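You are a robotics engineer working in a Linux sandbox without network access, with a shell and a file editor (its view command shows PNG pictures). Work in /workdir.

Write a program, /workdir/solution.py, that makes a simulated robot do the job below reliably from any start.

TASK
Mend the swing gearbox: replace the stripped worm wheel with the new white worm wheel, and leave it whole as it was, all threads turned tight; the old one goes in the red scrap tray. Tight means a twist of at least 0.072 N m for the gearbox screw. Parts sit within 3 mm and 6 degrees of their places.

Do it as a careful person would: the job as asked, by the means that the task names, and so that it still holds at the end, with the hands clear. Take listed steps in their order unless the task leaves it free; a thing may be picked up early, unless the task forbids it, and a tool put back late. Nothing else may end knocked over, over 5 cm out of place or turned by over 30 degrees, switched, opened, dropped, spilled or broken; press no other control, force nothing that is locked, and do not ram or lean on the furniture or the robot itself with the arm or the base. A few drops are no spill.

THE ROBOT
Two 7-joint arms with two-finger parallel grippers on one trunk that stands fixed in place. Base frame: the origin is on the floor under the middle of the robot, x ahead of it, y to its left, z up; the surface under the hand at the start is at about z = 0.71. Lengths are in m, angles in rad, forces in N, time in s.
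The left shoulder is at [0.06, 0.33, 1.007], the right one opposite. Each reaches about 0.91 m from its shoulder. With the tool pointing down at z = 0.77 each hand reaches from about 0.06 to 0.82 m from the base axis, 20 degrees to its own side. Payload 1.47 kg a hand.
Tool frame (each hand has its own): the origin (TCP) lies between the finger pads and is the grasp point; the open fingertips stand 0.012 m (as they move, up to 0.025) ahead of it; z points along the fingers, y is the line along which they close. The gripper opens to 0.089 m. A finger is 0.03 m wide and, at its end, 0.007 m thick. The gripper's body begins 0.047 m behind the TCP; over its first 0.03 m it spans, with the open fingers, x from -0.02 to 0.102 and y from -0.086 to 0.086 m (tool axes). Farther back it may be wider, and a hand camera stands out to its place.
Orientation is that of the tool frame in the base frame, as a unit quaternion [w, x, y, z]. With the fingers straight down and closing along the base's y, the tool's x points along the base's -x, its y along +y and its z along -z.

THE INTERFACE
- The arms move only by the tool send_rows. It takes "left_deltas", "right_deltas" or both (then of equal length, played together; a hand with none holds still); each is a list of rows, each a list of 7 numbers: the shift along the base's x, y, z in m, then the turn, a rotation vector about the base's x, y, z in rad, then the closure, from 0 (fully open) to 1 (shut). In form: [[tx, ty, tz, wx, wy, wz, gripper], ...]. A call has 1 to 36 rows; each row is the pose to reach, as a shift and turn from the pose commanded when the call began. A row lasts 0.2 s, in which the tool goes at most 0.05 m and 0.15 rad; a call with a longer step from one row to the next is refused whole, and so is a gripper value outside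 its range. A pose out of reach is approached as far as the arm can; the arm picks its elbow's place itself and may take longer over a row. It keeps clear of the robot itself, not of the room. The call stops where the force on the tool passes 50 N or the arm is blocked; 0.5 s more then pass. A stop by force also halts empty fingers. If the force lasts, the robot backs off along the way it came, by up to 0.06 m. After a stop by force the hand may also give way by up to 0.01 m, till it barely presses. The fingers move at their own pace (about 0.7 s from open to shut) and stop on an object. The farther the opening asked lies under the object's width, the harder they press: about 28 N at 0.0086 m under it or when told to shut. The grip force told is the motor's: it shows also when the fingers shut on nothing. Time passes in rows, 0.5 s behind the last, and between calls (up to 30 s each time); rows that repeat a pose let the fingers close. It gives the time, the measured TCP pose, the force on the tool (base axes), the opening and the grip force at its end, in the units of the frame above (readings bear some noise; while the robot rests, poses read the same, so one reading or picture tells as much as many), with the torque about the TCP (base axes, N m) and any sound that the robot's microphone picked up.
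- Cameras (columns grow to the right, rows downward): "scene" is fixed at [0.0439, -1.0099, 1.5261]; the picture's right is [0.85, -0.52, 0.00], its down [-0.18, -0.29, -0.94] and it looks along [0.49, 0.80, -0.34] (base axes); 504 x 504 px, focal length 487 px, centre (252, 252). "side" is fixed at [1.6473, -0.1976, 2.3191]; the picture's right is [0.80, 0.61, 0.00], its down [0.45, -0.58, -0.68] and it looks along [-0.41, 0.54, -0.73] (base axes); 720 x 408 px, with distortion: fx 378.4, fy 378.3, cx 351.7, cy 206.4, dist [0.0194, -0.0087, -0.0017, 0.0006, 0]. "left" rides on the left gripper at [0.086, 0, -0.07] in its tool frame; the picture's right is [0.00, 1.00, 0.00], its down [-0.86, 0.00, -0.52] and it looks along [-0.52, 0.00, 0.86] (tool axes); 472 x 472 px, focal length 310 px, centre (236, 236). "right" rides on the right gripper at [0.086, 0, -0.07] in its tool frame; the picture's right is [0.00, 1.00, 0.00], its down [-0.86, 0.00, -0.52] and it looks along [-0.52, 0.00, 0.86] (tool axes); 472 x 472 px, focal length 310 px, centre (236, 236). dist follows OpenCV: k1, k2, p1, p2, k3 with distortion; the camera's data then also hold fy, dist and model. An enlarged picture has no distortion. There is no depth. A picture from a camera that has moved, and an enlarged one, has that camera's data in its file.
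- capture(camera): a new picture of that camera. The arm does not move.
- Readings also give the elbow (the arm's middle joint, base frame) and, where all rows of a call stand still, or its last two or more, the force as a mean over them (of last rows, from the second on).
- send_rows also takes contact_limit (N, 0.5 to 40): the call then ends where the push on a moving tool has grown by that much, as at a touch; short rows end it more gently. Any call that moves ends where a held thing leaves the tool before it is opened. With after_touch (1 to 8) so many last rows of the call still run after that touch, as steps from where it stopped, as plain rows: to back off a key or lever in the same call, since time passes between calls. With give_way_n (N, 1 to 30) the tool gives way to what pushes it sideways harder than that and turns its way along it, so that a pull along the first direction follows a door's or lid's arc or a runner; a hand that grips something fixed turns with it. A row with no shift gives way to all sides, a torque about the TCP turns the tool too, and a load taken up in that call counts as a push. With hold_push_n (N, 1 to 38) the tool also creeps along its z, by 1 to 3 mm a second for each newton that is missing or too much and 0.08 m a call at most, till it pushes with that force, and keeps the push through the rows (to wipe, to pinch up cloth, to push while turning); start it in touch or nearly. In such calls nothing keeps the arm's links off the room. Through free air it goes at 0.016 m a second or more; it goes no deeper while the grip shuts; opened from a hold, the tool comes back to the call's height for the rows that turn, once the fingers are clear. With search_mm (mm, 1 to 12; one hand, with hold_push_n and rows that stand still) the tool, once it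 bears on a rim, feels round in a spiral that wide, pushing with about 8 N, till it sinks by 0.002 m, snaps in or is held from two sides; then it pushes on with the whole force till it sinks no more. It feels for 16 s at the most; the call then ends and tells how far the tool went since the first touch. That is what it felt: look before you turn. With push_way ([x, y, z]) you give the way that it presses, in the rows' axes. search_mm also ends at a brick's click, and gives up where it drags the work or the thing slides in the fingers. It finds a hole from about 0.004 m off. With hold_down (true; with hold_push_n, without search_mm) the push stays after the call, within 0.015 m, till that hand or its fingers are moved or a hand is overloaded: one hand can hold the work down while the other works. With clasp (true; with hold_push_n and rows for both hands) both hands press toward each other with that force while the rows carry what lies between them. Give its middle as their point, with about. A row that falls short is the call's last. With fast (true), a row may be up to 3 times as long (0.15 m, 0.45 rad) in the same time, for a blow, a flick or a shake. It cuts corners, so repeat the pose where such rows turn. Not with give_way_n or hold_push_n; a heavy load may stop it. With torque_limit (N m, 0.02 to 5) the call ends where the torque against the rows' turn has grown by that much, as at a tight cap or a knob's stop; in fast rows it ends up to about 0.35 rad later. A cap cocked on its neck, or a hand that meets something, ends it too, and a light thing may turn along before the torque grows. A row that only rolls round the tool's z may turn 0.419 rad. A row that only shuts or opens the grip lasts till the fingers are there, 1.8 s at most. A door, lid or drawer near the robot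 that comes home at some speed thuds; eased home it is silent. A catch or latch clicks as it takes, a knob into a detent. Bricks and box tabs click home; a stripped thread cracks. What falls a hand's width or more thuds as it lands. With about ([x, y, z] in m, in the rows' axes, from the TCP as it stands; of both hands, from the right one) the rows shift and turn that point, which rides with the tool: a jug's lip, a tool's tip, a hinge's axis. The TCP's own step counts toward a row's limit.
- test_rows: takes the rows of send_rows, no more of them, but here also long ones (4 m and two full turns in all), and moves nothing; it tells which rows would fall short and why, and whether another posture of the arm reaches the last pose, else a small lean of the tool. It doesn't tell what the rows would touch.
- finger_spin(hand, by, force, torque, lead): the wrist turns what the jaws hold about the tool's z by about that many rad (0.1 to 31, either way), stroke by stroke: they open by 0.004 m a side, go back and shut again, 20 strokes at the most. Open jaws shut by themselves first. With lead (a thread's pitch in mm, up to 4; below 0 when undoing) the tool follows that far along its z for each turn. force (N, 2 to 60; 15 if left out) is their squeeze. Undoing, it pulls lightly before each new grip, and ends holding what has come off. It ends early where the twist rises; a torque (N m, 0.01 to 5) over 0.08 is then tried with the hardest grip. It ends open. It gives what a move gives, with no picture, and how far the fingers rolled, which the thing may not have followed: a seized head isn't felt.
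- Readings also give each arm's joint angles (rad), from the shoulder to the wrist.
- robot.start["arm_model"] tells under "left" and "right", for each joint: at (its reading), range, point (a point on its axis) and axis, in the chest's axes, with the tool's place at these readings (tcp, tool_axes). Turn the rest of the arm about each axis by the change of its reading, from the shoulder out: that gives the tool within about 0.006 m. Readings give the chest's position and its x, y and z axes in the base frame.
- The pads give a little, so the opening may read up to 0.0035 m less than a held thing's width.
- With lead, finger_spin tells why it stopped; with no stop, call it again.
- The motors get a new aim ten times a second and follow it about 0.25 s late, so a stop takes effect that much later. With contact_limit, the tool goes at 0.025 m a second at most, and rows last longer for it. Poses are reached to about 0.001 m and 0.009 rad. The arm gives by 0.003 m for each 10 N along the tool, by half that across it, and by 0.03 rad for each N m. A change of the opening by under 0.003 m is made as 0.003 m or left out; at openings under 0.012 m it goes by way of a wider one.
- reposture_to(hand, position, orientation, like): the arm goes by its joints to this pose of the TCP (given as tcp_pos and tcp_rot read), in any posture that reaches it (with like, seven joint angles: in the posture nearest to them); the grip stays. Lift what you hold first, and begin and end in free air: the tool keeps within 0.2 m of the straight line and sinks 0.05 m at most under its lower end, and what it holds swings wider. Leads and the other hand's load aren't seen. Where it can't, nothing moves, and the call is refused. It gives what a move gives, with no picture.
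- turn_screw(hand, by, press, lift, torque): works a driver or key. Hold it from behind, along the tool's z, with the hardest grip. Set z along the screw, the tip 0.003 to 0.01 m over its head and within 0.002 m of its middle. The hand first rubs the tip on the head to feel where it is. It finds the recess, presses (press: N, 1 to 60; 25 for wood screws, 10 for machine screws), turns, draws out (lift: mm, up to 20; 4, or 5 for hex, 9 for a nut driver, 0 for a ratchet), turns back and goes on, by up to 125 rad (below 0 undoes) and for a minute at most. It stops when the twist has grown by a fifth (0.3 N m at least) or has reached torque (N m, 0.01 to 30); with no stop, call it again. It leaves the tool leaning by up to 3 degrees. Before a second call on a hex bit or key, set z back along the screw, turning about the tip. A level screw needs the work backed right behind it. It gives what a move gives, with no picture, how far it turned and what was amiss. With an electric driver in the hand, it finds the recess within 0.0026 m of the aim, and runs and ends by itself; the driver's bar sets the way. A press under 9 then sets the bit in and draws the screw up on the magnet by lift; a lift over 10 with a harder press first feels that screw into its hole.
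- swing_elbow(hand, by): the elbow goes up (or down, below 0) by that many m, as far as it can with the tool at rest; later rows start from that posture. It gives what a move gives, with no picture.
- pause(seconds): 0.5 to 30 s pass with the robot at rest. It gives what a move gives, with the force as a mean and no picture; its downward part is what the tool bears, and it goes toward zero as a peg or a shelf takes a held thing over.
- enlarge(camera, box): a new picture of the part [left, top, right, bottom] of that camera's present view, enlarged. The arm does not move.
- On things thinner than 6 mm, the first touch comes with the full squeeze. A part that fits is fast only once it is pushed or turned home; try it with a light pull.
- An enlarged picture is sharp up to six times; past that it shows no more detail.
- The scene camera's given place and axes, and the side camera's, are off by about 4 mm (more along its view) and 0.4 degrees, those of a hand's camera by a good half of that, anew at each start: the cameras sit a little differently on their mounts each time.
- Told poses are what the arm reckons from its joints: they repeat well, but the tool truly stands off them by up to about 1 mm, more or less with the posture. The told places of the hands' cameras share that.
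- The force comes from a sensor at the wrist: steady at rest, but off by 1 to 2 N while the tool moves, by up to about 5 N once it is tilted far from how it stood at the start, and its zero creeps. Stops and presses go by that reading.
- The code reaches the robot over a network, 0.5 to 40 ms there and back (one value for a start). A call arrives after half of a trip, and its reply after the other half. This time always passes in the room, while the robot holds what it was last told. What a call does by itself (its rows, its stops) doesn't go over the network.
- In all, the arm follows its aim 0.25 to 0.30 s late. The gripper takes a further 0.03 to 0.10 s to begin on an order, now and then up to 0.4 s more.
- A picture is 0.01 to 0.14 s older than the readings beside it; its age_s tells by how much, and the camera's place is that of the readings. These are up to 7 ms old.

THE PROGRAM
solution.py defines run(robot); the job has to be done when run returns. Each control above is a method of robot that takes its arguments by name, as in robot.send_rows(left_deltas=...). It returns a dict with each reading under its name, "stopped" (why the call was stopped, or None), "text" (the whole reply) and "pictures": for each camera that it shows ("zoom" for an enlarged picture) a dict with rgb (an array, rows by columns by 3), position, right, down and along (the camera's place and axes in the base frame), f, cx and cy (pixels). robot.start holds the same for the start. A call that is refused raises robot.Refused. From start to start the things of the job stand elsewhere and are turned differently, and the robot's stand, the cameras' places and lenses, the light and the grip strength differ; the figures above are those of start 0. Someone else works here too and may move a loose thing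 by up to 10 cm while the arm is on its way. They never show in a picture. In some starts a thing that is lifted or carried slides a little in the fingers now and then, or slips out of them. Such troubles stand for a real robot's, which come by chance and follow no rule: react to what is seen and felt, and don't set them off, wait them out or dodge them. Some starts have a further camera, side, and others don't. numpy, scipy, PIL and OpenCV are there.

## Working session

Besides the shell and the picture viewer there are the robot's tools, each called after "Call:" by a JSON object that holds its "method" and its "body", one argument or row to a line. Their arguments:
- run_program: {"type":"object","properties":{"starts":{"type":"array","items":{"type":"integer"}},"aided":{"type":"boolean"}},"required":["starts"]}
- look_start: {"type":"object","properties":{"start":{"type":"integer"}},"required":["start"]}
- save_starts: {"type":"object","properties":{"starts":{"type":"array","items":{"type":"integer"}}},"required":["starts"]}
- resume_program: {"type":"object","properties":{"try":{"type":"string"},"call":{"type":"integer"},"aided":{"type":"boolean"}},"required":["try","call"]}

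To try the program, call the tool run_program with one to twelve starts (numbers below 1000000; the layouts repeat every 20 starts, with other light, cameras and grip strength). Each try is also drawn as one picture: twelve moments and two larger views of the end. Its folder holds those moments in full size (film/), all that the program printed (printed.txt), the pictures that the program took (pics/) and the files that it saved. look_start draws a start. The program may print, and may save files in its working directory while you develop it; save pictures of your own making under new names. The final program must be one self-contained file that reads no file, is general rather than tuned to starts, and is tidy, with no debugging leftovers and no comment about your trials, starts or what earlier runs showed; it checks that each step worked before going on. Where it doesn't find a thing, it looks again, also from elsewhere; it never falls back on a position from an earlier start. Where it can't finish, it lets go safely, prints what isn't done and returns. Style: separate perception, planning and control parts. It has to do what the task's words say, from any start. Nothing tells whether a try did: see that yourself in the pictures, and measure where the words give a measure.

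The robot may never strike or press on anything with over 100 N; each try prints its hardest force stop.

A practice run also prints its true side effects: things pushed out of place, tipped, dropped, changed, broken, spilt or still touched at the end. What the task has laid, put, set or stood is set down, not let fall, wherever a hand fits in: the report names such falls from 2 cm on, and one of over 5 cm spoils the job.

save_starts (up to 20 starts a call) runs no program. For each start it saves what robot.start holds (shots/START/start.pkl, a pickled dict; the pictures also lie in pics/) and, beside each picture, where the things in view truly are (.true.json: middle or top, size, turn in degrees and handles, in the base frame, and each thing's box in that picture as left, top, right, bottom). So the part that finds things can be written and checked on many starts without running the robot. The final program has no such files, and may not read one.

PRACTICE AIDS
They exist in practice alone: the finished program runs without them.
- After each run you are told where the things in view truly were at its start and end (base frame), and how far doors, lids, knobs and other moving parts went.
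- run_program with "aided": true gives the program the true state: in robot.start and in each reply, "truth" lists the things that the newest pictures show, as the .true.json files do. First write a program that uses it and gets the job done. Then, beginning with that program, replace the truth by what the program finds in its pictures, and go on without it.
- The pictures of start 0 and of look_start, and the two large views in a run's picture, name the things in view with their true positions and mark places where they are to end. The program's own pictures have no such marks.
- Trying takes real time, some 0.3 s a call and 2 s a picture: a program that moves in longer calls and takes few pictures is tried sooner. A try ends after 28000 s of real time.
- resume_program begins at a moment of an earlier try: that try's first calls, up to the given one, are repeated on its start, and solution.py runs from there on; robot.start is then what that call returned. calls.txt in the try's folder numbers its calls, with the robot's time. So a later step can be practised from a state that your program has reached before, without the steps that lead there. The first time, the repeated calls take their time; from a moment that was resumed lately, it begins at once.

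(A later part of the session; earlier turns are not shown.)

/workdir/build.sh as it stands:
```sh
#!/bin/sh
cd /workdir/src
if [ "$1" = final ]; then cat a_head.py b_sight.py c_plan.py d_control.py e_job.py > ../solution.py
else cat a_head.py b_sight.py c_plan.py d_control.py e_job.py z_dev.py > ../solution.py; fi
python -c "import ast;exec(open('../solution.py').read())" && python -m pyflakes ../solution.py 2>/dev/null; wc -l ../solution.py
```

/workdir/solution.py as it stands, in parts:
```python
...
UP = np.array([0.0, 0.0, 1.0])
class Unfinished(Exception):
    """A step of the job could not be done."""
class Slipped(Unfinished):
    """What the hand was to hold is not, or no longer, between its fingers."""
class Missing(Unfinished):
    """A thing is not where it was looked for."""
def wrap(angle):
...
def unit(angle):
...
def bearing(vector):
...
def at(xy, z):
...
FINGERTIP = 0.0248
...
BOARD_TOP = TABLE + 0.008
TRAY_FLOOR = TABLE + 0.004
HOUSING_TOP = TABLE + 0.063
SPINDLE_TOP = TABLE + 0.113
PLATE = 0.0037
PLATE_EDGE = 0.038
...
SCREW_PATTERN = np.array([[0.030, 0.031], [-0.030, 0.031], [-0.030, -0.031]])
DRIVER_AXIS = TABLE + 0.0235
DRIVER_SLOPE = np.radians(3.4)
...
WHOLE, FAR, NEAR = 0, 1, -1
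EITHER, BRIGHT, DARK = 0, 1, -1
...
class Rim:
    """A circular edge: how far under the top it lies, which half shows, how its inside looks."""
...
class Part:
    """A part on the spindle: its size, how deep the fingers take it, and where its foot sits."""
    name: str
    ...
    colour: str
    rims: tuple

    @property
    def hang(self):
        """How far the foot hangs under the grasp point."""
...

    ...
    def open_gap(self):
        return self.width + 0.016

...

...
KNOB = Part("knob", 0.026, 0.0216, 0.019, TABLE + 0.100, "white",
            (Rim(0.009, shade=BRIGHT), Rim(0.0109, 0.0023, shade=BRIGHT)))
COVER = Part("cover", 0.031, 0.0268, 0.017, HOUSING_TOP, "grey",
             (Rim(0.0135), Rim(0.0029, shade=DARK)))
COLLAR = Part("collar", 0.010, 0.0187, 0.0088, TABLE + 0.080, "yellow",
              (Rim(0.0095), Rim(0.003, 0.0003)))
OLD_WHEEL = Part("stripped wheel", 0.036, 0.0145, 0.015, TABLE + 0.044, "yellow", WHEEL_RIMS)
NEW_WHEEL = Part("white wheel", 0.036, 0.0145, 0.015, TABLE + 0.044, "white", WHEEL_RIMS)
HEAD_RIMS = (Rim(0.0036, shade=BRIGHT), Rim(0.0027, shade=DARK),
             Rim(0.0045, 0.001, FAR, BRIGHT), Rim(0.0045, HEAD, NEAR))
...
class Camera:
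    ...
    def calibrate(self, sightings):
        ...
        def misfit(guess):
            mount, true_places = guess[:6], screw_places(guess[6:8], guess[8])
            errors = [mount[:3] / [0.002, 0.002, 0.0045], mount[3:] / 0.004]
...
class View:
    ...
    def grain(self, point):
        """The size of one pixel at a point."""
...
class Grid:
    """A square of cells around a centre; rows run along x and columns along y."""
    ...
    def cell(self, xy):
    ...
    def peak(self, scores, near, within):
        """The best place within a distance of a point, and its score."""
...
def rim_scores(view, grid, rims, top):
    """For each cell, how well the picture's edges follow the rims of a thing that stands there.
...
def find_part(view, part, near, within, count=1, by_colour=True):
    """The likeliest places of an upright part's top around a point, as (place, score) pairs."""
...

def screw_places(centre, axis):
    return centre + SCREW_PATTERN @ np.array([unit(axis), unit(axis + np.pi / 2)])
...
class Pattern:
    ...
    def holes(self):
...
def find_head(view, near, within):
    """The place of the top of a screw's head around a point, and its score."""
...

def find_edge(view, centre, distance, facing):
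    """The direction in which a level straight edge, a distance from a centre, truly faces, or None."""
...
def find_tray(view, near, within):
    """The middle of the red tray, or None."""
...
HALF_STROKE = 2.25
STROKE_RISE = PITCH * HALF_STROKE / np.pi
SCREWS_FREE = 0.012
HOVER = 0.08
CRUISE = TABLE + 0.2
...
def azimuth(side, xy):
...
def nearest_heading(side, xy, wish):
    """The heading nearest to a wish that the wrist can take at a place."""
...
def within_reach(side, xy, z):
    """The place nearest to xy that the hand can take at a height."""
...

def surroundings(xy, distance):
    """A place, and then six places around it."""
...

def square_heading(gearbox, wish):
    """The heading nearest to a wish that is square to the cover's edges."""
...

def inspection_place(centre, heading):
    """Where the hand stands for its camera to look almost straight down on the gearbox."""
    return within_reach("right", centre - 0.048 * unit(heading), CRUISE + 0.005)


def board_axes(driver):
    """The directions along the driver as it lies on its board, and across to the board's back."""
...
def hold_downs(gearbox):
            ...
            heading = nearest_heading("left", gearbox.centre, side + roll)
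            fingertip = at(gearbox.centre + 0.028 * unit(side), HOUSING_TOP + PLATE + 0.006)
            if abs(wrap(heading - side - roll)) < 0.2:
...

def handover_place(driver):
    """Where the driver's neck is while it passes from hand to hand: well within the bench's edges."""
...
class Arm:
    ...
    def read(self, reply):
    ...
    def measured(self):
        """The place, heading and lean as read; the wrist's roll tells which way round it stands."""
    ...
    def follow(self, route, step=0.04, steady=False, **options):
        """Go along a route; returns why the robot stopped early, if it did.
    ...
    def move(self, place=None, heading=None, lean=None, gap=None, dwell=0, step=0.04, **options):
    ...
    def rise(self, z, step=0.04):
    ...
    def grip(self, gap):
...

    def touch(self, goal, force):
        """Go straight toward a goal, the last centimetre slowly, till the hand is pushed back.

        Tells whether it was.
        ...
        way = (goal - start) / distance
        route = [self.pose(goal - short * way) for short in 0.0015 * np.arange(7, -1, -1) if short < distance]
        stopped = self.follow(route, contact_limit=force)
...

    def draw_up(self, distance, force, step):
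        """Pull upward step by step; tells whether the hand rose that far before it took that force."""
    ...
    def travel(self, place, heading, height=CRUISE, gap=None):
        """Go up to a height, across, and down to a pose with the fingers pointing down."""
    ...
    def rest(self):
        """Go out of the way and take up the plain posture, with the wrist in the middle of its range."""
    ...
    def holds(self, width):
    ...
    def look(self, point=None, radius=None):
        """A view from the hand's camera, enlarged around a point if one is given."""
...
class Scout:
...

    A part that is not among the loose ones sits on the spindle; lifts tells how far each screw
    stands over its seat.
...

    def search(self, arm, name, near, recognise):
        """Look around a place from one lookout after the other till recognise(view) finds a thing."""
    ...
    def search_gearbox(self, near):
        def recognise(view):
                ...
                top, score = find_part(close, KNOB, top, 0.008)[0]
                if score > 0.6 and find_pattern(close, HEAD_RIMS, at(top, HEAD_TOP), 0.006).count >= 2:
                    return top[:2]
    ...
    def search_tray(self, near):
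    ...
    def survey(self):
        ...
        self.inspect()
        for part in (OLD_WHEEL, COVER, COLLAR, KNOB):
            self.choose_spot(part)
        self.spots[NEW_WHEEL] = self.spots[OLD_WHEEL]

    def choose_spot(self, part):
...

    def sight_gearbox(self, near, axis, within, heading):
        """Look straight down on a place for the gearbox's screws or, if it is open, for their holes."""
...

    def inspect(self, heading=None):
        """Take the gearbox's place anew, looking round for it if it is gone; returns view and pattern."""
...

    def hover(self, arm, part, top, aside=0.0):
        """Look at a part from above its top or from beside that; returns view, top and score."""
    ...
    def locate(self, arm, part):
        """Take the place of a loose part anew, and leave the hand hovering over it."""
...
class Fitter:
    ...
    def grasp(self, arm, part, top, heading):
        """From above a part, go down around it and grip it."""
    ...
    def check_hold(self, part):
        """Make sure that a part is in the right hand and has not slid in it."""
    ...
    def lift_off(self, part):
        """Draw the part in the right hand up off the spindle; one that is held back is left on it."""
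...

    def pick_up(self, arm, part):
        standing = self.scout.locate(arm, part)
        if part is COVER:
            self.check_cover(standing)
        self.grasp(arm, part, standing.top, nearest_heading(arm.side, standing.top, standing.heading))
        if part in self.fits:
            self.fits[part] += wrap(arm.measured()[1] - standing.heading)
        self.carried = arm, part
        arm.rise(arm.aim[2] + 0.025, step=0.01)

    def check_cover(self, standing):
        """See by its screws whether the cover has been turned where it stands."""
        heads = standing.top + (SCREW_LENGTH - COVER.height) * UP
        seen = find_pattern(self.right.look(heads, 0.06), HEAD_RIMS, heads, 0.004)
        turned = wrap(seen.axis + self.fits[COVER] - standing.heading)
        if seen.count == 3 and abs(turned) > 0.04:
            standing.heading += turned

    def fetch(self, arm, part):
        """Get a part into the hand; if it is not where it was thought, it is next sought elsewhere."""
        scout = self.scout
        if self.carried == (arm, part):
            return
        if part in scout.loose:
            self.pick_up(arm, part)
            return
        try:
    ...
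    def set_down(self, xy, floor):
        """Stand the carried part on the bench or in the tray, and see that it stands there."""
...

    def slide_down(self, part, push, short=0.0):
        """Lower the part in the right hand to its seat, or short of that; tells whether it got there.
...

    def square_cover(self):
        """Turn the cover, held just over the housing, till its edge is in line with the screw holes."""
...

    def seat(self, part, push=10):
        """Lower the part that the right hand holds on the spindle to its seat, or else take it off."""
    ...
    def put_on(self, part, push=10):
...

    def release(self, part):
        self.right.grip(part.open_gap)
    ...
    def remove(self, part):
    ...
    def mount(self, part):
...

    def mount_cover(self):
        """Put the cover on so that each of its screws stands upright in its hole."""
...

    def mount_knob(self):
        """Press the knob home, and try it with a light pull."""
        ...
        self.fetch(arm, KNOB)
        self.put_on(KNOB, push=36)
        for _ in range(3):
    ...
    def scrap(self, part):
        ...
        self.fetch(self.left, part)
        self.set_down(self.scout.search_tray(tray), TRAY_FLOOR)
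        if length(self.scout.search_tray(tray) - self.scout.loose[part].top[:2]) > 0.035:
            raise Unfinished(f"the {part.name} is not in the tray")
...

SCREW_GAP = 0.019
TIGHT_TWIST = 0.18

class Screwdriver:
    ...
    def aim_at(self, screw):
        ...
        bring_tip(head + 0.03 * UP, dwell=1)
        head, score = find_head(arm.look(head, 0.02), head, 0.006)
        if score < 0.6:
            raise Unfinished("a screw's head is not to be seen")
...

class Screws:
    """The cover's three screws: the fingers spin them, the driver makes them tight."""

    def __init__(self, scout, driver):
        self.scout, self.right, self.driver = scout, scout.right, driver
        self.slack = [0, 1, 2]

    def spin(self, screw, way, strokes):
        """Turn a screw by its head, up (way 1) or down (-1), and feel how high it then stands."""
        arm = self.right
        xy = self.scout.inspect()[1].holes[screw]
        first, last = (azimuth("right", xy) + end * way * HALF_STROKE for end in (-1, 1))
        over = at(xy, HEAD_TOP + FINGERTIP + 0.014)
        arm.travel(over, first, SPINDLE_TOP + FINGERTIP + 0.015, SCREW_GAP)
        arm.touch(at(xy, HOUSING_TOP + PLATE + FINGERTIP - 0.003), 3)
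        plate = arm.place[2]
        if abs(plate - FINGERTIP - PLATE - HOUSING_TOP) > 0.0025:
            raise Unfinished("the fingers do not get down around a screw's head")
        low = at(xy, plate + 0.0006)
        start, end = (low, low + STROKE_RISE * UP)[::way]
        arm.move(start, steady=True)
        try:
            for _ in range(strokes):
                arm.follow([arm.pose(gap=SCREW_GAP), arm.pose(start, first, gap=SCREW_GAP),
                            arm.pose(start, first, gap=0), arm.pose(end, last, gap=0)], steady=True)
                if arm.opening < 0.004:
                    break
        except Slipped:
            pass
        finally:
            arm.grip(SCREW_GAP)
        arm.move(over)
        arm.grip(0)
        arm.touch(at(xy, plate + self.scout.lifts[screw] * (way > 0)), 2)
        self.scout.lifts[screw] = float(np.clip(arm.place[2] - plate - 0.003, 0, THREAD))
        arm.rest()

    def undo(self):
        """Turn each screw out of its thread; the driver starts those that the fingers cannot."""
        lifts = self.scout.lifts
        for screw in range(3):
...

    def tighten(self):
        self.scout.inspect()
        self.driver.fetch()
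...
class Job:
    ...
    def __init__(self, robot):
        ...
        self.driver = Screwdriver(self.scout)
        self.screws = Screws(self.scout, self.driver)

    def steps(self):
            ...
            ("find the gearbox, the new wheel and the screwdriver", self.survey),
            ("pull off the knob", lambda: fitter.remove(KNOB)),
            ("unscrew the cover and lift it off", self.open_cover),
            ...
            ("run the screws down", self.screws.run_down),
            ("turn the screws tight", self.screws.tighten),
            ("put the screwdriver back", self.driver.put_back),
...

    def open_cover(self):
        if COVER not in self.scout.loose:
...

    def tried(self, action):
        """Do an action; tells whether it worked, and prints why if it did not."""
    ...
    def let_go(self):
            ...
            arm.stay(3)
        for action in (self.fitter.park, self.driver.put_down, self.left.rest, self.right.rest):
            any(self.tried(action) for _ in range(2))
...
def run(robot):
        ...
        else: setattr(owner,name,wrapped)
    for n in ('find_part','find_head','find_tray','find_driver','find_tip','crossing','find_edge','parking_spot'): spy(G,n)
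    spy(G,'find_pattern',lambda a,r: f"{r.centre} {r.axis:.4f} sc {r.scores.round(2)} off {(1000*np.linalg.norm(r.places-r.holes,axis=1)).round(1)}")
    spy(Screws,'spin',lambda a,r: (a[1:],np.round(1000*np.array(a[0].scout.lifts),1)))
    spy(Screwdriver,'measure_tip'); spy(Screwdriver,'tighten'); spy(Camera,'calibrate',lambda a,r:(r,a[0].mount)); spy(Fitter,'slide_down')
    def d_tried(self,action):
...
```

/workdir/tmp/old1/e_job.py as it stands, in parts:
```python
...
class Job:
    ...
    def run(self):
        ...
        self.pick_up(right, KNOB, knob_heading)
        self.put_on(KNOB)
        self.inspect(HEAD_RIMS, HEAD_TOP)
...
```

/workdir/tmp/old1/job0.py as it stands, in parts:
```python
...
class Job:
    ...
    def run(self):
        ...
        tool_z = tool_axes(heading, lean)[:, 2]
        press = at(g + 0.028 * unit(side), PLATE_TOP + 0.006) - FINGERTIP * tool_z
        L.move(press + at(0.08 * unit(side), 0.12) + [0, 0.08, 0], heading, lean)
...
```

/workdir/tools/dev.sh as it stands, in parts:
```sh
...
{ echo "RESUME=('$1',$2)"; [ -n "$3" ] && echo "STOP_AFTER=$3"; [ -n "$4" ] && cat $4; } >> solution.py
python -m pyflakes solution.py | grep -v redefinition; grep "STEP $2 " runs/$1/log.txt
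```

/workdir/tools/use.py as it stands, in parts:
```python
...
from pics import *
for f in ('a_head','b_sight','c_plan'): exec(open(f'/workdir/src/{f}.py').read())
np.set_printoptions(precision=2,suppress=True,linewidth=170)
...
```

```bash
cd /workdir && cat > tools/edit.py <<'E'
A,B,C,D,J,Z=('/workdir/src/'+f+'.py' for f in('a_head','b_sight','c_plan','d_control','e_job','z_dev'))
def sub(f,a,b,n=1):
    s=open(f).read(); assert s.count(a)>=1,(f,a); assert n==0 or s.count(a)==n,(f,a,s.count(a)); open(f,'w').write(s.replace(a,b))
def span(f,a,b,new):
    s=open(f).read(); i=s.index(a); j=s.index(b,i) if b else len(s); open(f,'w').write(s[:i]+new+s[j:])
E
python - <<'E'
exec(open('tools/edit.py').read())
span(A,'PLATE = 0.0037','DRIVER_AXIS','''PLATE_TOP = HOUSING_TOP + 0.0037
PLATE_EDGE = 0.038
HEAD = 0.0036
HEAD_TOP = PLATE_TOP + HEAD
PITCH = 0.0007
THREAD = 0.005
RACK_TOP = BOARD_TOP + 0.007
SCREW_LAYOUT = np.array([[0.030, 0.031], [-0.030, 0.031], [-0.030, -0.031]])
RACK_LAYOUT = np.array([[-0.032, 0], [0, 0], [0.032, 0]])
''')
sub(A,'''    """A part on the spindle: its size, how deep the fingers take it, and where its foot sits."""''','''    """A part of the gearbox: its size, how deep the fingers take it, and where its foot sits."""''')
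sub(A,'''    rims: tuple

''','''    rims: tuple
    slack: float = 0.016

''')
sub(A,'return self.width + 0.016','return self.width + self.slack')
span(A,'HEAD_RIMS =','\n\n# ----','''SCREW = Part("screw", 0.015, 0.0087, 0.006, HEAD_TOP + THREAD - 0.015, "grey",
             (Rim(0.0036, shade=BRIGHT), Rim(0.0027, shade=DARK),
              Rim(0.0045, 0.001, FAR, BRIGHT), Rim(0.0045, HEAD, NEAR)), slack=0.0065)
THREADED_HOLE = (Rim(0.0024, shade=DARK),)
PLAIN_HOLE = (Rim(0.0028, shade=DARK),)
''')
sub(B,'screw_places(guess[6:8], guess[8])','laid_out(SCREW_LAYOUT, guess[6:8], guess[8])')
span(B,'def screw_places','def find_edge','''def laid_out(layout, centre, axis):
    return centre + layout @ np.array([unit(axis), unit(axis + np.pi / 2)])


@dataclass
class Pattern:
    """Three screws or screw holes as seen. On the gearbox, axis points from the spindle to the motor."""
    centre: np.ndarray
    axis: float
    holes: np.ndarray
    places: np.ndarray
    scores: np.ndarray

    @property
    def visible(self):
        return self.scores > 0.6

    @property
    def count(self):
        return int(np.sum(self.visible))


def find_pattern(view, layout, marks, near, within, axis=None):
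    """A pattern of screws or holes around a place, turned about like axis if that is given.

    marks tells for each place of the layout which rims show there, and at what height.
    """
    grid = Grid(near, within + 0.052, max(0.8 * view.grain(at(near, marks[0][1])), 0.00025))
    play = 0.0008 + grid.step
    levels = {mark: rim_scores(view, grid, *mark) for mark in set(marks)}
    scores = [levels[mark] for mark in marks]
    window = np.ones((2 * int(play / grid.step) + 1,) * 2)
    spread = np.array([cv2.dilate(np.sqrt(level.clip(0, 1)), window) for level in scores])
    centres = Grid(near, within, play).places.reshape(-1, 1, 2)
    swing = min(0.7, within / 0.04)
    angles = np.arange(-np.pi, np.pi, 0.02) if axis is None else axis + np.arange(-swing, swing, 0.02)
    fits = np.array([spread[(range(3), *grid.cell(laid_out(layout, centres, angle)))].sum(axis=1) for angle in angles])
    best_angle, best_centre = np.unravel_index(np.argmax(fits), fits.shape)
    guesses = laid_out(layout, centres[best_centre], angles[best_angle])
    places, peaks = map(np.array, zip(*(grid.peak(level, guess, 2 * play) for level, guess in zip(scores, guesses))))
    weights = 2000 * peaks.clip(0.05, 1)[:, None] ** 2
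    pose = least_squares(lambda p: ((laid_out(layout, p[:2], p[2]) - places) * weights).ravel(),
                         [*centres[best_centre, 0], angles[best_angle]], loss="soft_l1").x
    return Pattern(pose[:2], pose[2], laid_out(layout, pose[:2], pose[2]), places, peaks)


''')
sub(C,'SCREWS_FREE = 0.012\n','')
sub(C,'HOUSING_TOP + PLATE + 0.006','PLATE_TOP + 0.006')
span(C,'def surroundings','def square_heading','''def surroundings(xy, distance, rings=1):
    """A place, and then places in rings around it."""
    return [xy] + [xy + ring * distance * unit(k * np.pi / 3 / ring)
                   for ring in range(1, rings + 1) for k in range(6 * ring)]


''')
sub(C,'def inspection_place(centre, heading):\n    """Where the hand stands for its camera to look almost straight down on the gearbox."""\n    return within_reach("right", centre - 0.048 * unit(heading), CRUISE + 0.005)\n',
'''def screw_heading(gearbox, screw):
    """A heading at which the fingers stand around a screw with their knuckles clear of the cover's boss."""
    wish = azimuth("right", gearbox.centre)
    return wish + wrap(2 * (bearing(gearbox.holes[screw] - gearbox.centre) - wish)) / 2


def cover_heading(place, axis, gearbox):
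    """A square heading to grip the cover with, such that the wrist can also turn it to fit the gearbox."""
    def strain(heading):
        return max(abs(wrap(heading - azimuth("right", place))),
                   abs(wrap(heading - axis + gearbox.axis - azimuth("right", gearbox.centre) - 0.5)))

    return min(axis + np.pi / 2 * np.arange(4), key=strain)


def inspection_place(centre, heading, z=CRUISE + 0.005):
    """Where the hand stands for its camera to look almost straight down on a place."""
    return within_reach("right", centre - 0.048 * unit(heading), z)
''')
sub(C,'def handover_place(','''def rack_place(driver):
    """Where on the board the rack for the screws is to be sought."""
    return driver.butt + [0.152, 0.093] @ board_axes(driver)


def handover_place(''')
# ---- control
sub(D,'''    def touch(self, goal, force):
        """Go straight toward a goal, the last centimetre slowly, till the hand is pushed back.
''','''    def touch(self, goal, force, slow=0.011):
        """Go straight toward a goal, the last stretch slowly, till the hand is pushed back.
''')
sub(D,'for short in 0.0015 * np.arange(7, -1, -1) if short < distance]','for short in np.arange(0, min(slow, distance), 0.0015)[::-1]]')
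sub(D,'''    def draw_up(''','''    def feel_down(self, z, force, spacing, borne=True):
        """Lower what the hand holds into a fit, trying again a little aside wherever it catches.

        Tells whether the hand got down to the height z and, unless borne is unset, was stopped there.
        """
        lowest, places = np.inf, []
        while True:
            self.touch(at(self.aim, z - 0.004 * borne), force, slow=0.08)
            if self.place[2] < z + 0.0015:
                return self.place[2] > z - 0.003
            if self.place[2] < lowest - 0.001:
                lowest, places = self.place[2], surroundings(self.aim[:2] + 0.0002 * self.force[:2], spacing, 2)
            if not places:
                return False
            self.move(at(places.pop(0), self.place[2] + 0.0015), steady=True)

    def draw_up(''')
# ---- scout
span(J,'    A part that is not among','    def search(self','''    A part that is not among the loose ones sits on the spindle. lifts tells for each screw that is
    in the gearbox how far it stands over its seat; racked holds those that stand in the rack.
    """

    def __init__(self, left, right):
        self.left, self.right = left, right
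        self.gearbox = self.driver = self.rack = self.bench = None
        self.lifts = {0: 0.0, 1: 0.0, 2: 0.0}
        self.racked = set()
        self.loose = {}
        self.spots = {}
        self.blocked = []

''')
sub(J,'find_pattern(close, HEAD_RIMS, at(top, HEAD_TOP), 0.006).count','find_pattern(close, SCREW_LAYOUT, self.marks(), top[:2], 0.006).count')
sub(J,'''        for part in (OLD_WHEEL, COVER, COLLAR, KNOB):
            self.choose_spot(part)
        self.spots[NEW_WHEEL] = self.spots[OLD_WHEEL]
''','''        for part in (OLD_WHEEL, COVER, COLLAR, KNOB, NEW_WHEEL):
            self.choose_spot(part)
''')
span(J,'    def sight_gearbox','    def inspect(','''    def marks(self):
        """What shows at each of the gearbox's three screw places, and at what height."""
        empty = (THREADED_HOLE, HOUSING_TOP) if COVER in self.loose else (PLAIN_HOLE, PLATE_TOP)
        return [(SCREW.rims, HEAD_TOP + self.lifts[screw]) if screw in self.lifts else empty for screw in range(3)]

    def sight_gearbox(self, near, axis, within, heading):
        """Look straight down on a place for the gearbox's screws or their holes."""
        self.right.travel(inspection_place(near, heading), heading)
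        view = self.right.look(at(near, PLATE_TOP), within + 0.05)
        return view, find_pattern(view, SCREW_LAYOUT, self.marks(), near, within, axis)

''')
sub(J,'''    def hover(self, arm''','''    def inspect_rack(self):
        """Take the place of the rack, and of the screws in it, anew."""
        marks = [(SCREW.rims, BOARD_TOP + SCREW.height) if screw in self.racked else (PLAIN_HOLE, RACK_TOP)
                 for screw in range(3)]
        near, axis = (self.rack.centre, self.rack.axis) if self.rack else (rack_place(self.driver), self.driver.direction)
        for guess in surroundings(near, 0.05):
            for within in (0.04, 0.01) if guess is not near else (0.012,):
                self.right.travel(inspection_place(guess, axis, RACK_TOP + 0.13), axis)
                view = self.right.look(at(guess, RACK_TOP), within + 0.04)
                seen = find_pattern(view, RACK_LAYOUT, marks, guess, within, axis)
                guess = seen.centre
            if seen.count == 3:
                self.rack = seen
                return seen
        raise Missing("the rack for the screws is not to be seen")

    def hover(self, arm''')
# ---- fitter
span(J,'    def pick_up(self, arm, part)','    def fetch(self, arm','''    def pick_up(self, arm, part):
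        standing = self.scout.locate(arm, part)
        if part is COVER:
            self.orient_cover(standing)
        self.grasp(arm, part, standing.top, nearest_heading(arm.side, standing.top, standing.heading))
        if part in self.fits:
            self.fits[part] += wrap(arm.measured()[1] - standing.heading)
        self.carried = arm, part
        arm.rise(arm.aim[2] + 0.025, step=0.01)

    def orient_cover(self, standing):
        """See by its holes how the loose cover is turned, and choose how to grip it."""
        arm, xy = self.right, standing.top[:2]
        level = standing.top[2] - COVER.height + PLATE_TOP - HOUSING_TOP
        for side in (0.75, 0, 1.5, -0.75):
            heading = azimuth("right", xy) + side
            arm.travel(inspection_place(xy, heading, level + 0.14), heading, 0)
            seen = find_pattern(arm.look(at(xy, level), 0.06), SCREW_LAYOUT, [(PLAIN_HOLE, level)] * 3, xy, 0.005)
            if seen.count == 3:
                standing.heading = cover_heading(xy, seen.axis, self.scout.gearbox)
                self.fits[COVER] = standing.heading - seen.axis
                self.scout.locate(arm, COVER)
                return
        raise Missing("the cover's holes are not to be seen")

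''')
span(J,'    def slide_down(','    def square_cover','')
span(J,'    def seat(self','    def release(','''    def put_on(self, part):
        """Bring the carried part to its seat on the spindle; the hand still holds it afterwards."""
        arm, scout = self.right, self.scout
        gearbox = scout.inspect()[1]
        heading = nearest_heading("right", gearbox.centre, gearbox.axis + self.fits[part]) if part in self.fits else None
        arm.move(at(gearbox.centre, part.clear), heading)
        self.check_hold(part)
        arm.move(at(gearbox.centre, SPINDLE_TOP + 0.004 + part.hang))
        del scout.loose[part]
        self.carried = None
        seated = part.seat + part.hang
        if part is COVER and arm.feel_down(seated + 0.012, 4, 0.0006, borne=False):
            self.square_cover()
        if not arm.feel_down(seated, 5, 0.0006):
            self.lift_off(part)
            raise Unfinished(f"the {part.name} does not go down to its seat")

''')
span(J,'    def mount_cover(','    def mount_knob(','')
sub(J,'self.put_on(KNOB, push=36)','self.put_on(KNOB)')
sub(J,'''        self.set_down(self.scout.search_tray(tray), TRAY_FLOOR)
''','''        self.left.travel(at(tray + [0.04, 0], part.clear), nearest_heading("left", tray, np.pi), part.clear)
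        seen = find_tray(self.left.look(), tray, 0.15)
        self.set_down(self.scout.search_tray(tray) if seen is None else seen, TRAY_FLOOR)
''')
sub(J,'SCREW_GAP = 0.019\n','')
sub(J,'''        head, score = find_head(arm.look(head, 0.02), head, 0.006)
''','''        head, score = find_part(arm.look(head, 0.02), SCREW, head, 0.006, by_colour=False)[0]
''')
span(J,'class Screws:','    def tighten(self):\n        self.scout.inspect()','''class Screws:
    """The cover's three screws: the fingers spin and carry them, the driver makes them tight."""

    def __init__(self, scout, fitter, driver):
        self.scout, self.right, self.fitter, self.driver = scout, scout.right, fitter, driver
        self.slack = [0, 1, 2]
        self.carried = self.offset = None

    def spin(self, screw, way, strokes):
        """Turn a screw by its head, up (way 1) or down (-1), and feel how high it then stands."""
        arm, gap = self.right, SCREW.open_gap
        gearbox = self.scout.inspect()[1]
        xy = gearbox.holes[screw]
        first, last = (azimuth("right", xy) + end * way * HALF_STROKE for end in (-1, 1))
        over = at(xy, HEAD_TOP + FINGERTIP + 0.014)
        arm.travel(over, screw_heading(gearbox, screw), SPINDLE_TOP + FINGERTIP + 0.015, gap)
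        arm.touch(at(xy, PLATE_TOP + FINGERTIP - 0.003), 3)
        plate = arm.place[2]
        if abs(plate - FINGERTIP - PLATE_TOP) > 0.0025:
            raise Unfinished("the fingers do not get down around a screw's head")
        low = at(xy, plate + 0.0006)
        start, end = (low, low + STROKE_RISE * UP)[::way]
        arm.move(start, steady=True)
        try:
            for _ in range(strokes):
                arm.follow([arm.pose(gap=gap), arm.pose(start, first, gap=gap),
                            arm.pose(start, first, gap=0), arm.pose(end, last, gap=0)], steady=True)
                if arm.opening < 0.004:
                    break
        except Slipped:
            pass
        finally:
            arm.grip(gap)
        arm.move(over)
        arm.grip(0)
        arm.touch(at(xy, plate + self.scout.lifts[screw] * (way > 0)), 2)
        self.scout.lifts[screw] = float(np.clip(arm.place[2] - plate - 0.003, 0, THREAD))
        arm.rest()

    def undo(self, screw):
        """Turn a screw out of its thread; the driver starts it if the fingers cannot."""
        lifts = self.scout.lifts
        for tries in range(6):
            if tries == 3 and lifts[screw] < 0.001:
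                self.driver.fetch()
                self.driver.loosen(screw)
                self.driver.put_back()
            self.spin(screw, 1, max(3, int((THREAD - lifts[screw]) / STROKE_RISE) + 2))
            if lifts[screw] > THREAD - 0.0008:
                return
        raise Unfinished("a screw does not come loose")

    def pluck(self, screw, head, heading):
        """Grip a screw that stands loose in a hole, and draw it out."""
        arm = self.right
        arm.travel(head + (FINGERTIP + 0.02) * UP, heading, gap=SCREW.open_gap)
        self.fitter.grasp(arm, SCREW, head, heading)
        start, self.offset = arm.aim, (head - arm.place) @ arm.axes[:, 0]
        if arm.touch(start + 0.012 * UP, 4):
            arm.move(start, step=0.002)
            arm.grip(SCREW.open_gap)
            raise Unfinished("a screw does not come out of its hole")
        self.scout.lifts.pop(screw, None)
        self.scout.racked.discard(screw)
        self.carried = screw

    def insert(self, hole, foot, heading):
        """Stand the carried screw in a hole, with its tip at the height foot, and let it go."""
        arm = self.right
        arm.travel(at(hole - self.offset * unit(heading), foot + SCREW.hang + 0.012), heading, SCREW.clear)
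        if not arm.holds(SCREW.width):
            raise Slipped("a screw has slipped from the hand")
        if not arm.feel_down(foot + SCREW.hang, 2, 0.0009):
            raise Unfinished("a screw does not go into its hole")
        arm.grip(SCREW.open_gap)
        self.carried = None
        arm.rise(arm.aim[2] + 0.03)

    def park(self):
        """Stand the carried screw, if there is one, in the rack."""
        screw, rack = self.carried, self.scout.rack
        if screw is not None:
            self.insert(rack.holes[screw], BOARD_TOP, rack.axis)
            self.scout.racked.add(screw)

    def take_out(self):
        scout = self.scout
        self.park()
        for screw in list(scout.lifts):
            self.undo(screw)
            scout.inspect_rack()
            gearbox = scout.inspect()[1]
            self.pluck(screw, at(gearbox.places[screw], SCREW.seat + SCREW.height), screw_heading(gearbox, screw))
            self.park()

    def put_in(self):
        """Stand each screw in its hole, and spin it most of the way home."""
        scout = self.scout
        self.park()
        for screw in range(3):
            if screw in scout.racked:
                gearbox, rack = scout.inspect()[1], scout.inspect_rack()
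                self.pluck(screw, at(rack.places[screw], BOARD_TOP + SCREW.height), rack.axis)
                self.insert(gearbox.holes[screw], SCREW.seat, screw_heading(gearbox, screw))
                scout.lifts[screw] = THREAD
            for _ in range(4):
                if scout.lifts[screw] > THREAD / 2:
                    self.spin(screw, -1, int(scout.lifts[screw] / STROKE_RISE) - 1)
            if scout.lifts[screw] > THREAD / 2:
                raise Unfinished("a screw does not take its thread")

''')
sub(J,'Screws(self.scout, self.driver)','Screws(self.scout, self.fitter, self.driver)')
span(J,'            ("pull off the knob"','            ("turn the screws tight"','''            ("stand the new wheel ready on the bench", lambda: fitter.remove(NEW_WHEEL)),
            ("pull off the knob", lambda: fitter.remove(KNOB)),
            ("take out the screws", self.screws.take_out),
            ("lift off the cover", lambda: fitter.remove(COVER)),
            ("take out the collar", lambda: fitter.remove(COLLAR)),
            ("take out the stripped wheel", lambda: fitter.remove(OLD_WHEEL)),
            ("put the stripped wheel in the tray", lambda: fitter.scrap(OLD_WHEEL)),
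            ("put in the new wheel", lambda: fitter.mount(NEW_WHEEL)),
            ("put in the collar", lambda: fitter.mount(COLLAR)),
            ("put on the cover", lambda: fitter.mount(COVER)),
            ("put in the screws", self.screws.put_in),
''')
span(J,'    def open_cover','    def tried','')
sub(J,'(self.fitter.park, self.driver.put_down,','(self.fitter.park, self.screws.park, self.driver.put_down,')
sub(Z,"'find_head',","")
sub(Z,"np.round(1000*np.array(a[0].scout.lifts),1)","{k:round(1000*v,1) for k,v in a[0].scout.lifts.items()}")
sub(Z,"spy(Fitter,'slide_down')","spy(Arm,'feel_down',lambda a,r:(r,round(1000*(a[0].place[2]-a[1]),1),a[0].force))")
E
grep -n "PLATE\b\|HEAD_RIMS\|HOLE_RIMS\|SCREW_LENGTH\|screw_places\|SCREW_GAP\|SCREWS_FREE" src/*.py; cat > tools/undef.py <<'E'
import ast,builtins,sys
t=ast.parse(open('/workdir/solution.py').read())
names=set(dir(builtins)); used=[]; attrs=set(); defs=[]
for n in ast.walk(t):
    if isinstance(n,(ast.FunctionDef,ast.ClassDef)): names.add(n.name); defs.append(n.name)
    elif isinstance(n,ast.arg): names.add(n.arg)
    elif isinstance(n,ast.alias): names.add((n.asname or n.name).split('.')[0])
    elif isinstance(n,ast.ExceptHandler) and n.name: names.add(n.name)
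    elif isinstance(n,ast.Attribute): attrs.add(n.attr)
    elif isinstance(n,ast.Name):
        if isinstance(n.ctx,ast.Load): used.append(n.id)
        else: names.add(n.id); defs+= [n.id] if n.id.isupper() else []
print('undefined',sorted(set(used)-names),'unused',sorted({d for d in defs if d not in used and d not in attrs and not d.startswith('__')}))
E
sed -i 's#python -m pyflakes ../solution.py 2>/dev/null#python ../tools/undef.py#' build.sh; sed -i 's#python -m pyflakes solution.py | grep -v redefinition; ##' tools/dev.sh; ./build.sh
```

```text
src/a_head.py:148:HEAD_RIMS = (Rim(0.0036, shade=BRIGHT), Rim(0.0027, shade=DARK),
src/a_head.py:150:HOLE_RIMS = (Rim(0.0024, shade=DARK),)
src/b_sight.py:30:            mount, true_places = guess[:6], screw_places(guess[6:8], guess[8])
src/b_sight.py:176:def screw_places(centre, axis):
src/b_sight.py:198:        return screw_places(self.centre, self.axis)
src/b_sight.py:220:    fits = np.array([spread[(range(3), *grid.cell(screw_places(centres, angle)))].sum(axis=1) for angle in angles])
src/b_sight.py:222:    guesses = screw_places(centres[best_centre], angles[best_angle])
src/b_sight.py:225:    pose = least_squares(lambda p: ((screw_places(p[:2], p[2]) - places) * weights).ravel(),
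src/b_sight.py:233:    xy, score = grid.peak(rim_scores(view, grid, HEAD_RIMS, near[2]), near[:2], within)
src/c_plan.py:9:SCREWS_FREE = 0.012
src/c_plan.py:125:            fingertip = at(gearbox.centre + 0.028 * unit(side), HOUSING_TOP + PLATE + 0.006)
src/e_job.py:43:                if score > 0.6 and find_pattern(close, HEAD_RIMS, at(top, HEAD_TOP), 0.006).count >= 2:
src/e_job.py:107:        rims, z, lifts = (HOLE_RIMS, HOUSING_TOP, (0, 0, 0)) if COVER in self.loose else (HEAD_RIMS, HEAD_TOP, self.lifts)
src/e_job.py:268:        heads = standing.top + (SCREW_LENGTH - COVER.height) * UP
src/e_job.py:269:        seen = find_pattern(self.right.look(heads, 0.06), HEAD_RIMS, heads, 0.004)
src/e_job.py:349:        if part is COVER and self.slide_down(part, push, short=SCREWS_FREE):
src/e_job.py:392:            arm.rise(arm.aim[2] + SCREWS_FREE, step=0.002)
src/e_job.py:429:SCREW_GAP = 0.019
src/e_job.py:611:        arm.travel(over, first, SPINDLE_TOP + FINGERTIP + 0.015, SCREW_GAP)
src/e_job.py:612:        arm.touch(at(xy, HOUSING_TOP + PLATE + FINGERTIP - 0.003), 3)
src/e_job.py:614:        if abs(plate - FINGERTIP - PLATE - HOUSING_TOP) > 0.0025:
src/e_job.py:621:                arm.follow([arm.pose(gap=SCREW_GAP), arm.pose(start, first, gap=SCREW_GAP),
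src/e_job.py:628:            arm.grip(SCREW_GAP)
undefined ['PLATE', 'SCREW_LENGTH', 'SCREW_PATTERN'] unused ['RACK_LAYOUT', 'RACK_TOP', 'SCREW_LAYOUT', 'persistent_id', 'persistent_load']
1659 ../solution.pyTraceback (most recent call last):
  File "<stdin>", line 20, in <module>
  File "<string>", line 5, in span
ValueError: substring not found
```

```bash
cd /workdir && ls && wc -l src/*.py && cat src/a_head.py && cat build.sh && cat tools/edit.py
```

```text
build.sh
pics
runs
shots
solution.py
src
start0
tmp
tools
  151 src/a_head.py
  311 src/b_sight.py
  157 src/c_plan.py
  188 src/d_control.py
  751 src/e_job.py
  101 src/z_dev.py
 1659 total
"""Mend the swing gearbox of a pedestal fan: swap its stripped worm wheel for the new one.

The right hand takes the gearbox apart and builds it up again. The left hand holds the motor
down while the knob is pulled, brings the old wheel to the tray, and holds the screwdriver while
the right hand changes its grip on it.
"""
from dataclasses import dataclass

import cv2
import numpy as np
from scipy.optimize import least_squares
from scipy.spatial.transform import Rotation

# ---------------------------------------------------------------------------------------------
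# Geometry
# ---------------------------------------------------------------------------------------------

UP = np.array([0.0, 0.0, 1.0])


class Unfinished(Exception):
    """A step of the job could not be done."""


class Slipped(Unfinished):
    """What the hand was to hold is not, or no longer, between its fingers."""


class Missing(Unfinished):
    """A thing is not where it was looked for."""


def wrap(angle):
    return (angle + np.pi) % (2 * np.pi) - np.pi


def unit(angle):
    return np.array([np.cos(angle), np.sin(angle)])


def bearing(vector):
    return float(np.arctan2(vector[1], vector[0]))


def length(vector):
    return float(np.linalg.norm(vector))


def at(xy, z):
    return np.array([xy[0], xy[1], z])


def turn(rotation_vector):
    return Rotation.from_rotvec(rotation_vector).as_matrix()


def tool_axes(heading, lean=(0, 0, 0)):
    """Axes of a tool that points down, camera side toward heading, and is then turned by lean."""
    c, s = unit(heading)
    return turn(lean) @ np.array([[c, s, 0], [s, -c, 0], [0, 0, -1.0]])


def lean_towards(direction, angle):
    """The lean that brings the wrist toward a compass direction."""
    return angle * at(unit(direction + np.pi / 2), 0)


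# ---------------------------------------------------------------------------------------------
# The shapes of the hand and of the work (m)
# ---------------------------------------------------------------------------------------------

FULL_GAP = 0.089
FINGERTIP = 0.0248
CAMERA_PLACE = np.array([0.086, 0.0, -0.07])
CAMERA_AXES = np.array([[0, 1, 0], [-0.856, 0, -0.517], [-0.517, 0, 0.856]])
SHOULDERS = {"left": np.array([0.06, 0.33]), "right": np.array([0.06, -0.33])}

TABLE = 0.71
BOARD_TOP = TABLE + 0.008
TRAY_FLOOR = TABLE + 0.004
HOUSING_TOP = TABLE + 0.063
SPINDLE_TOP = TABLE + 0.113
PLATE_TOP = HOUSING_TOP + 0.0037
PLATE_EDGE = 0.038
HEAD = 0.0036
HEAD_TOP = PLATE_TOP + HEAD
PITCH = 0.0007
THREAD = 0.005
RACK_TOP = BOARD_TOP + 0.007
SCREW_LAYOUT = np.array([[0.030, 0.031], [-0.030, 0.031], [-0.030, -0.031]])
RACK_LAYOUT = np.array([[-0.032, 0], [0, 0], [0.032, 0]])
DRIVER_AXIS = TABLE + 0.0235
DRIVER_SLOPE = np.radians(3.4)
HANDLE_WIDTH = 0.0335
NECK_WIDTH = 0.0274
SHAFT_RADIUS = 0.003
DRIVER_REACH = 0.176

WHOLE, FAR, NEAR = 0, 1, -1
EITHER, BRIGHT, DARK = 0, 1, -1


@dataclass(frozen=True)
class Rim:
    """A circular edge: how far under the top it lies, which half shows, how its inside looks."""
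    radius: float
    drop: float = 0.0
    arc: int = WHOLE
    shade: int = EITHER


@dataclass(frozen=True)
class Part:
    """A part of the gearbox: its size, how deep the fingers take it, and where its foot sits."""
    name: str
    height: float
    width: float
    depth: float
    seat: float
    colour: str
    rims: tuple
    slack: float = 0.016

    @property
    def hang(self):
        """How far the foot hangs under the grasp point."""
        return FINGERTIP + self.height - self.depth

    @property
    def open_gap(self):
        return self.width + self.slack

    @property
    def clear(self):
        """The height of the grasp point at which the foot passes well over the spindle."""
        return SPINDLE_TOP + 0.018 + self.hang


WHEEL_RIMS = (Rim(0.0074), Rim(0.003, shade=DARK))
KNOB = Part("knob", 0.026, 0.0216, 0.019, TABLE + 0.100, "white",
            (Rim(0.009, shade=BRIGHT), Rim(0.0109, 0.0023, shade=BRIGHT)))
COVER = Part("cover", 0.031, 0.0268, 0.017, HOUSING_TOP, "grey",
             (Rim(0.0135), Rim(0.0029, shade=DARK)))
COLLAR = Part("collar", 0.010, 0.0187, 0.0088, TABLE + 0.080, "yellow",
              (Rim(0.0095), Rim(0.003, 0.0003)))
OLD_WHEEL = Part("stripped wheel", 0.036, 0.0145, 0.015, TABLE + 0.044, "yellow", WHEEL_RIMS)
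NEW_WHEEL = Part("white wheel", 0.036, 0.0145, 0.015, TABLE + 0.044, "white", WHEEL_RIMS)
HEAD_RIMS = (Rim(0.0036, shade=BRIGHT), Rim(0.0027, shade=DARK),
             Rim(0.0045, 0.001, FAR, BRIGHT), Rim(0.0045, HEAD, NEAR))
HOLE_RIMS = (Rim(0.0024, shade=DARK),)

#!/bin/sh
cd /workdir/src
if [ "$1" = final ]; then cat a_head.py b_sight.py c_plan.py d_control.py e_job.py > ../solution.py
else cat a_head.py b_sight.py c_plan.py d_control.py e_job.py z_dev.py > ../solution.py; fi
python -c "import ast;exec(open('../solution.py').read())" && python ../tools/undef.py; wc -l ../solution.py
A,B,C,D,J,Z=('/workdir/src/'+f+'.py' for f in('a_head','b_sight','c_plan','d_control','e_job','z_dev'))
def sub(f,a,b,n=1):
    s=open(f).read(); assert s.count(a)>=1,(f,a); assert n==0 or s.count(a)==n,(f,a,s.count(a)); open(f,'w').write(s.replace(a,b))
def span(f,a,b,new):
    s=open(f).read(); i=s.index(a); j=s.index(b,i) if b else len(s); open(f,'w').write(s[:i]+new+s[j:])
```

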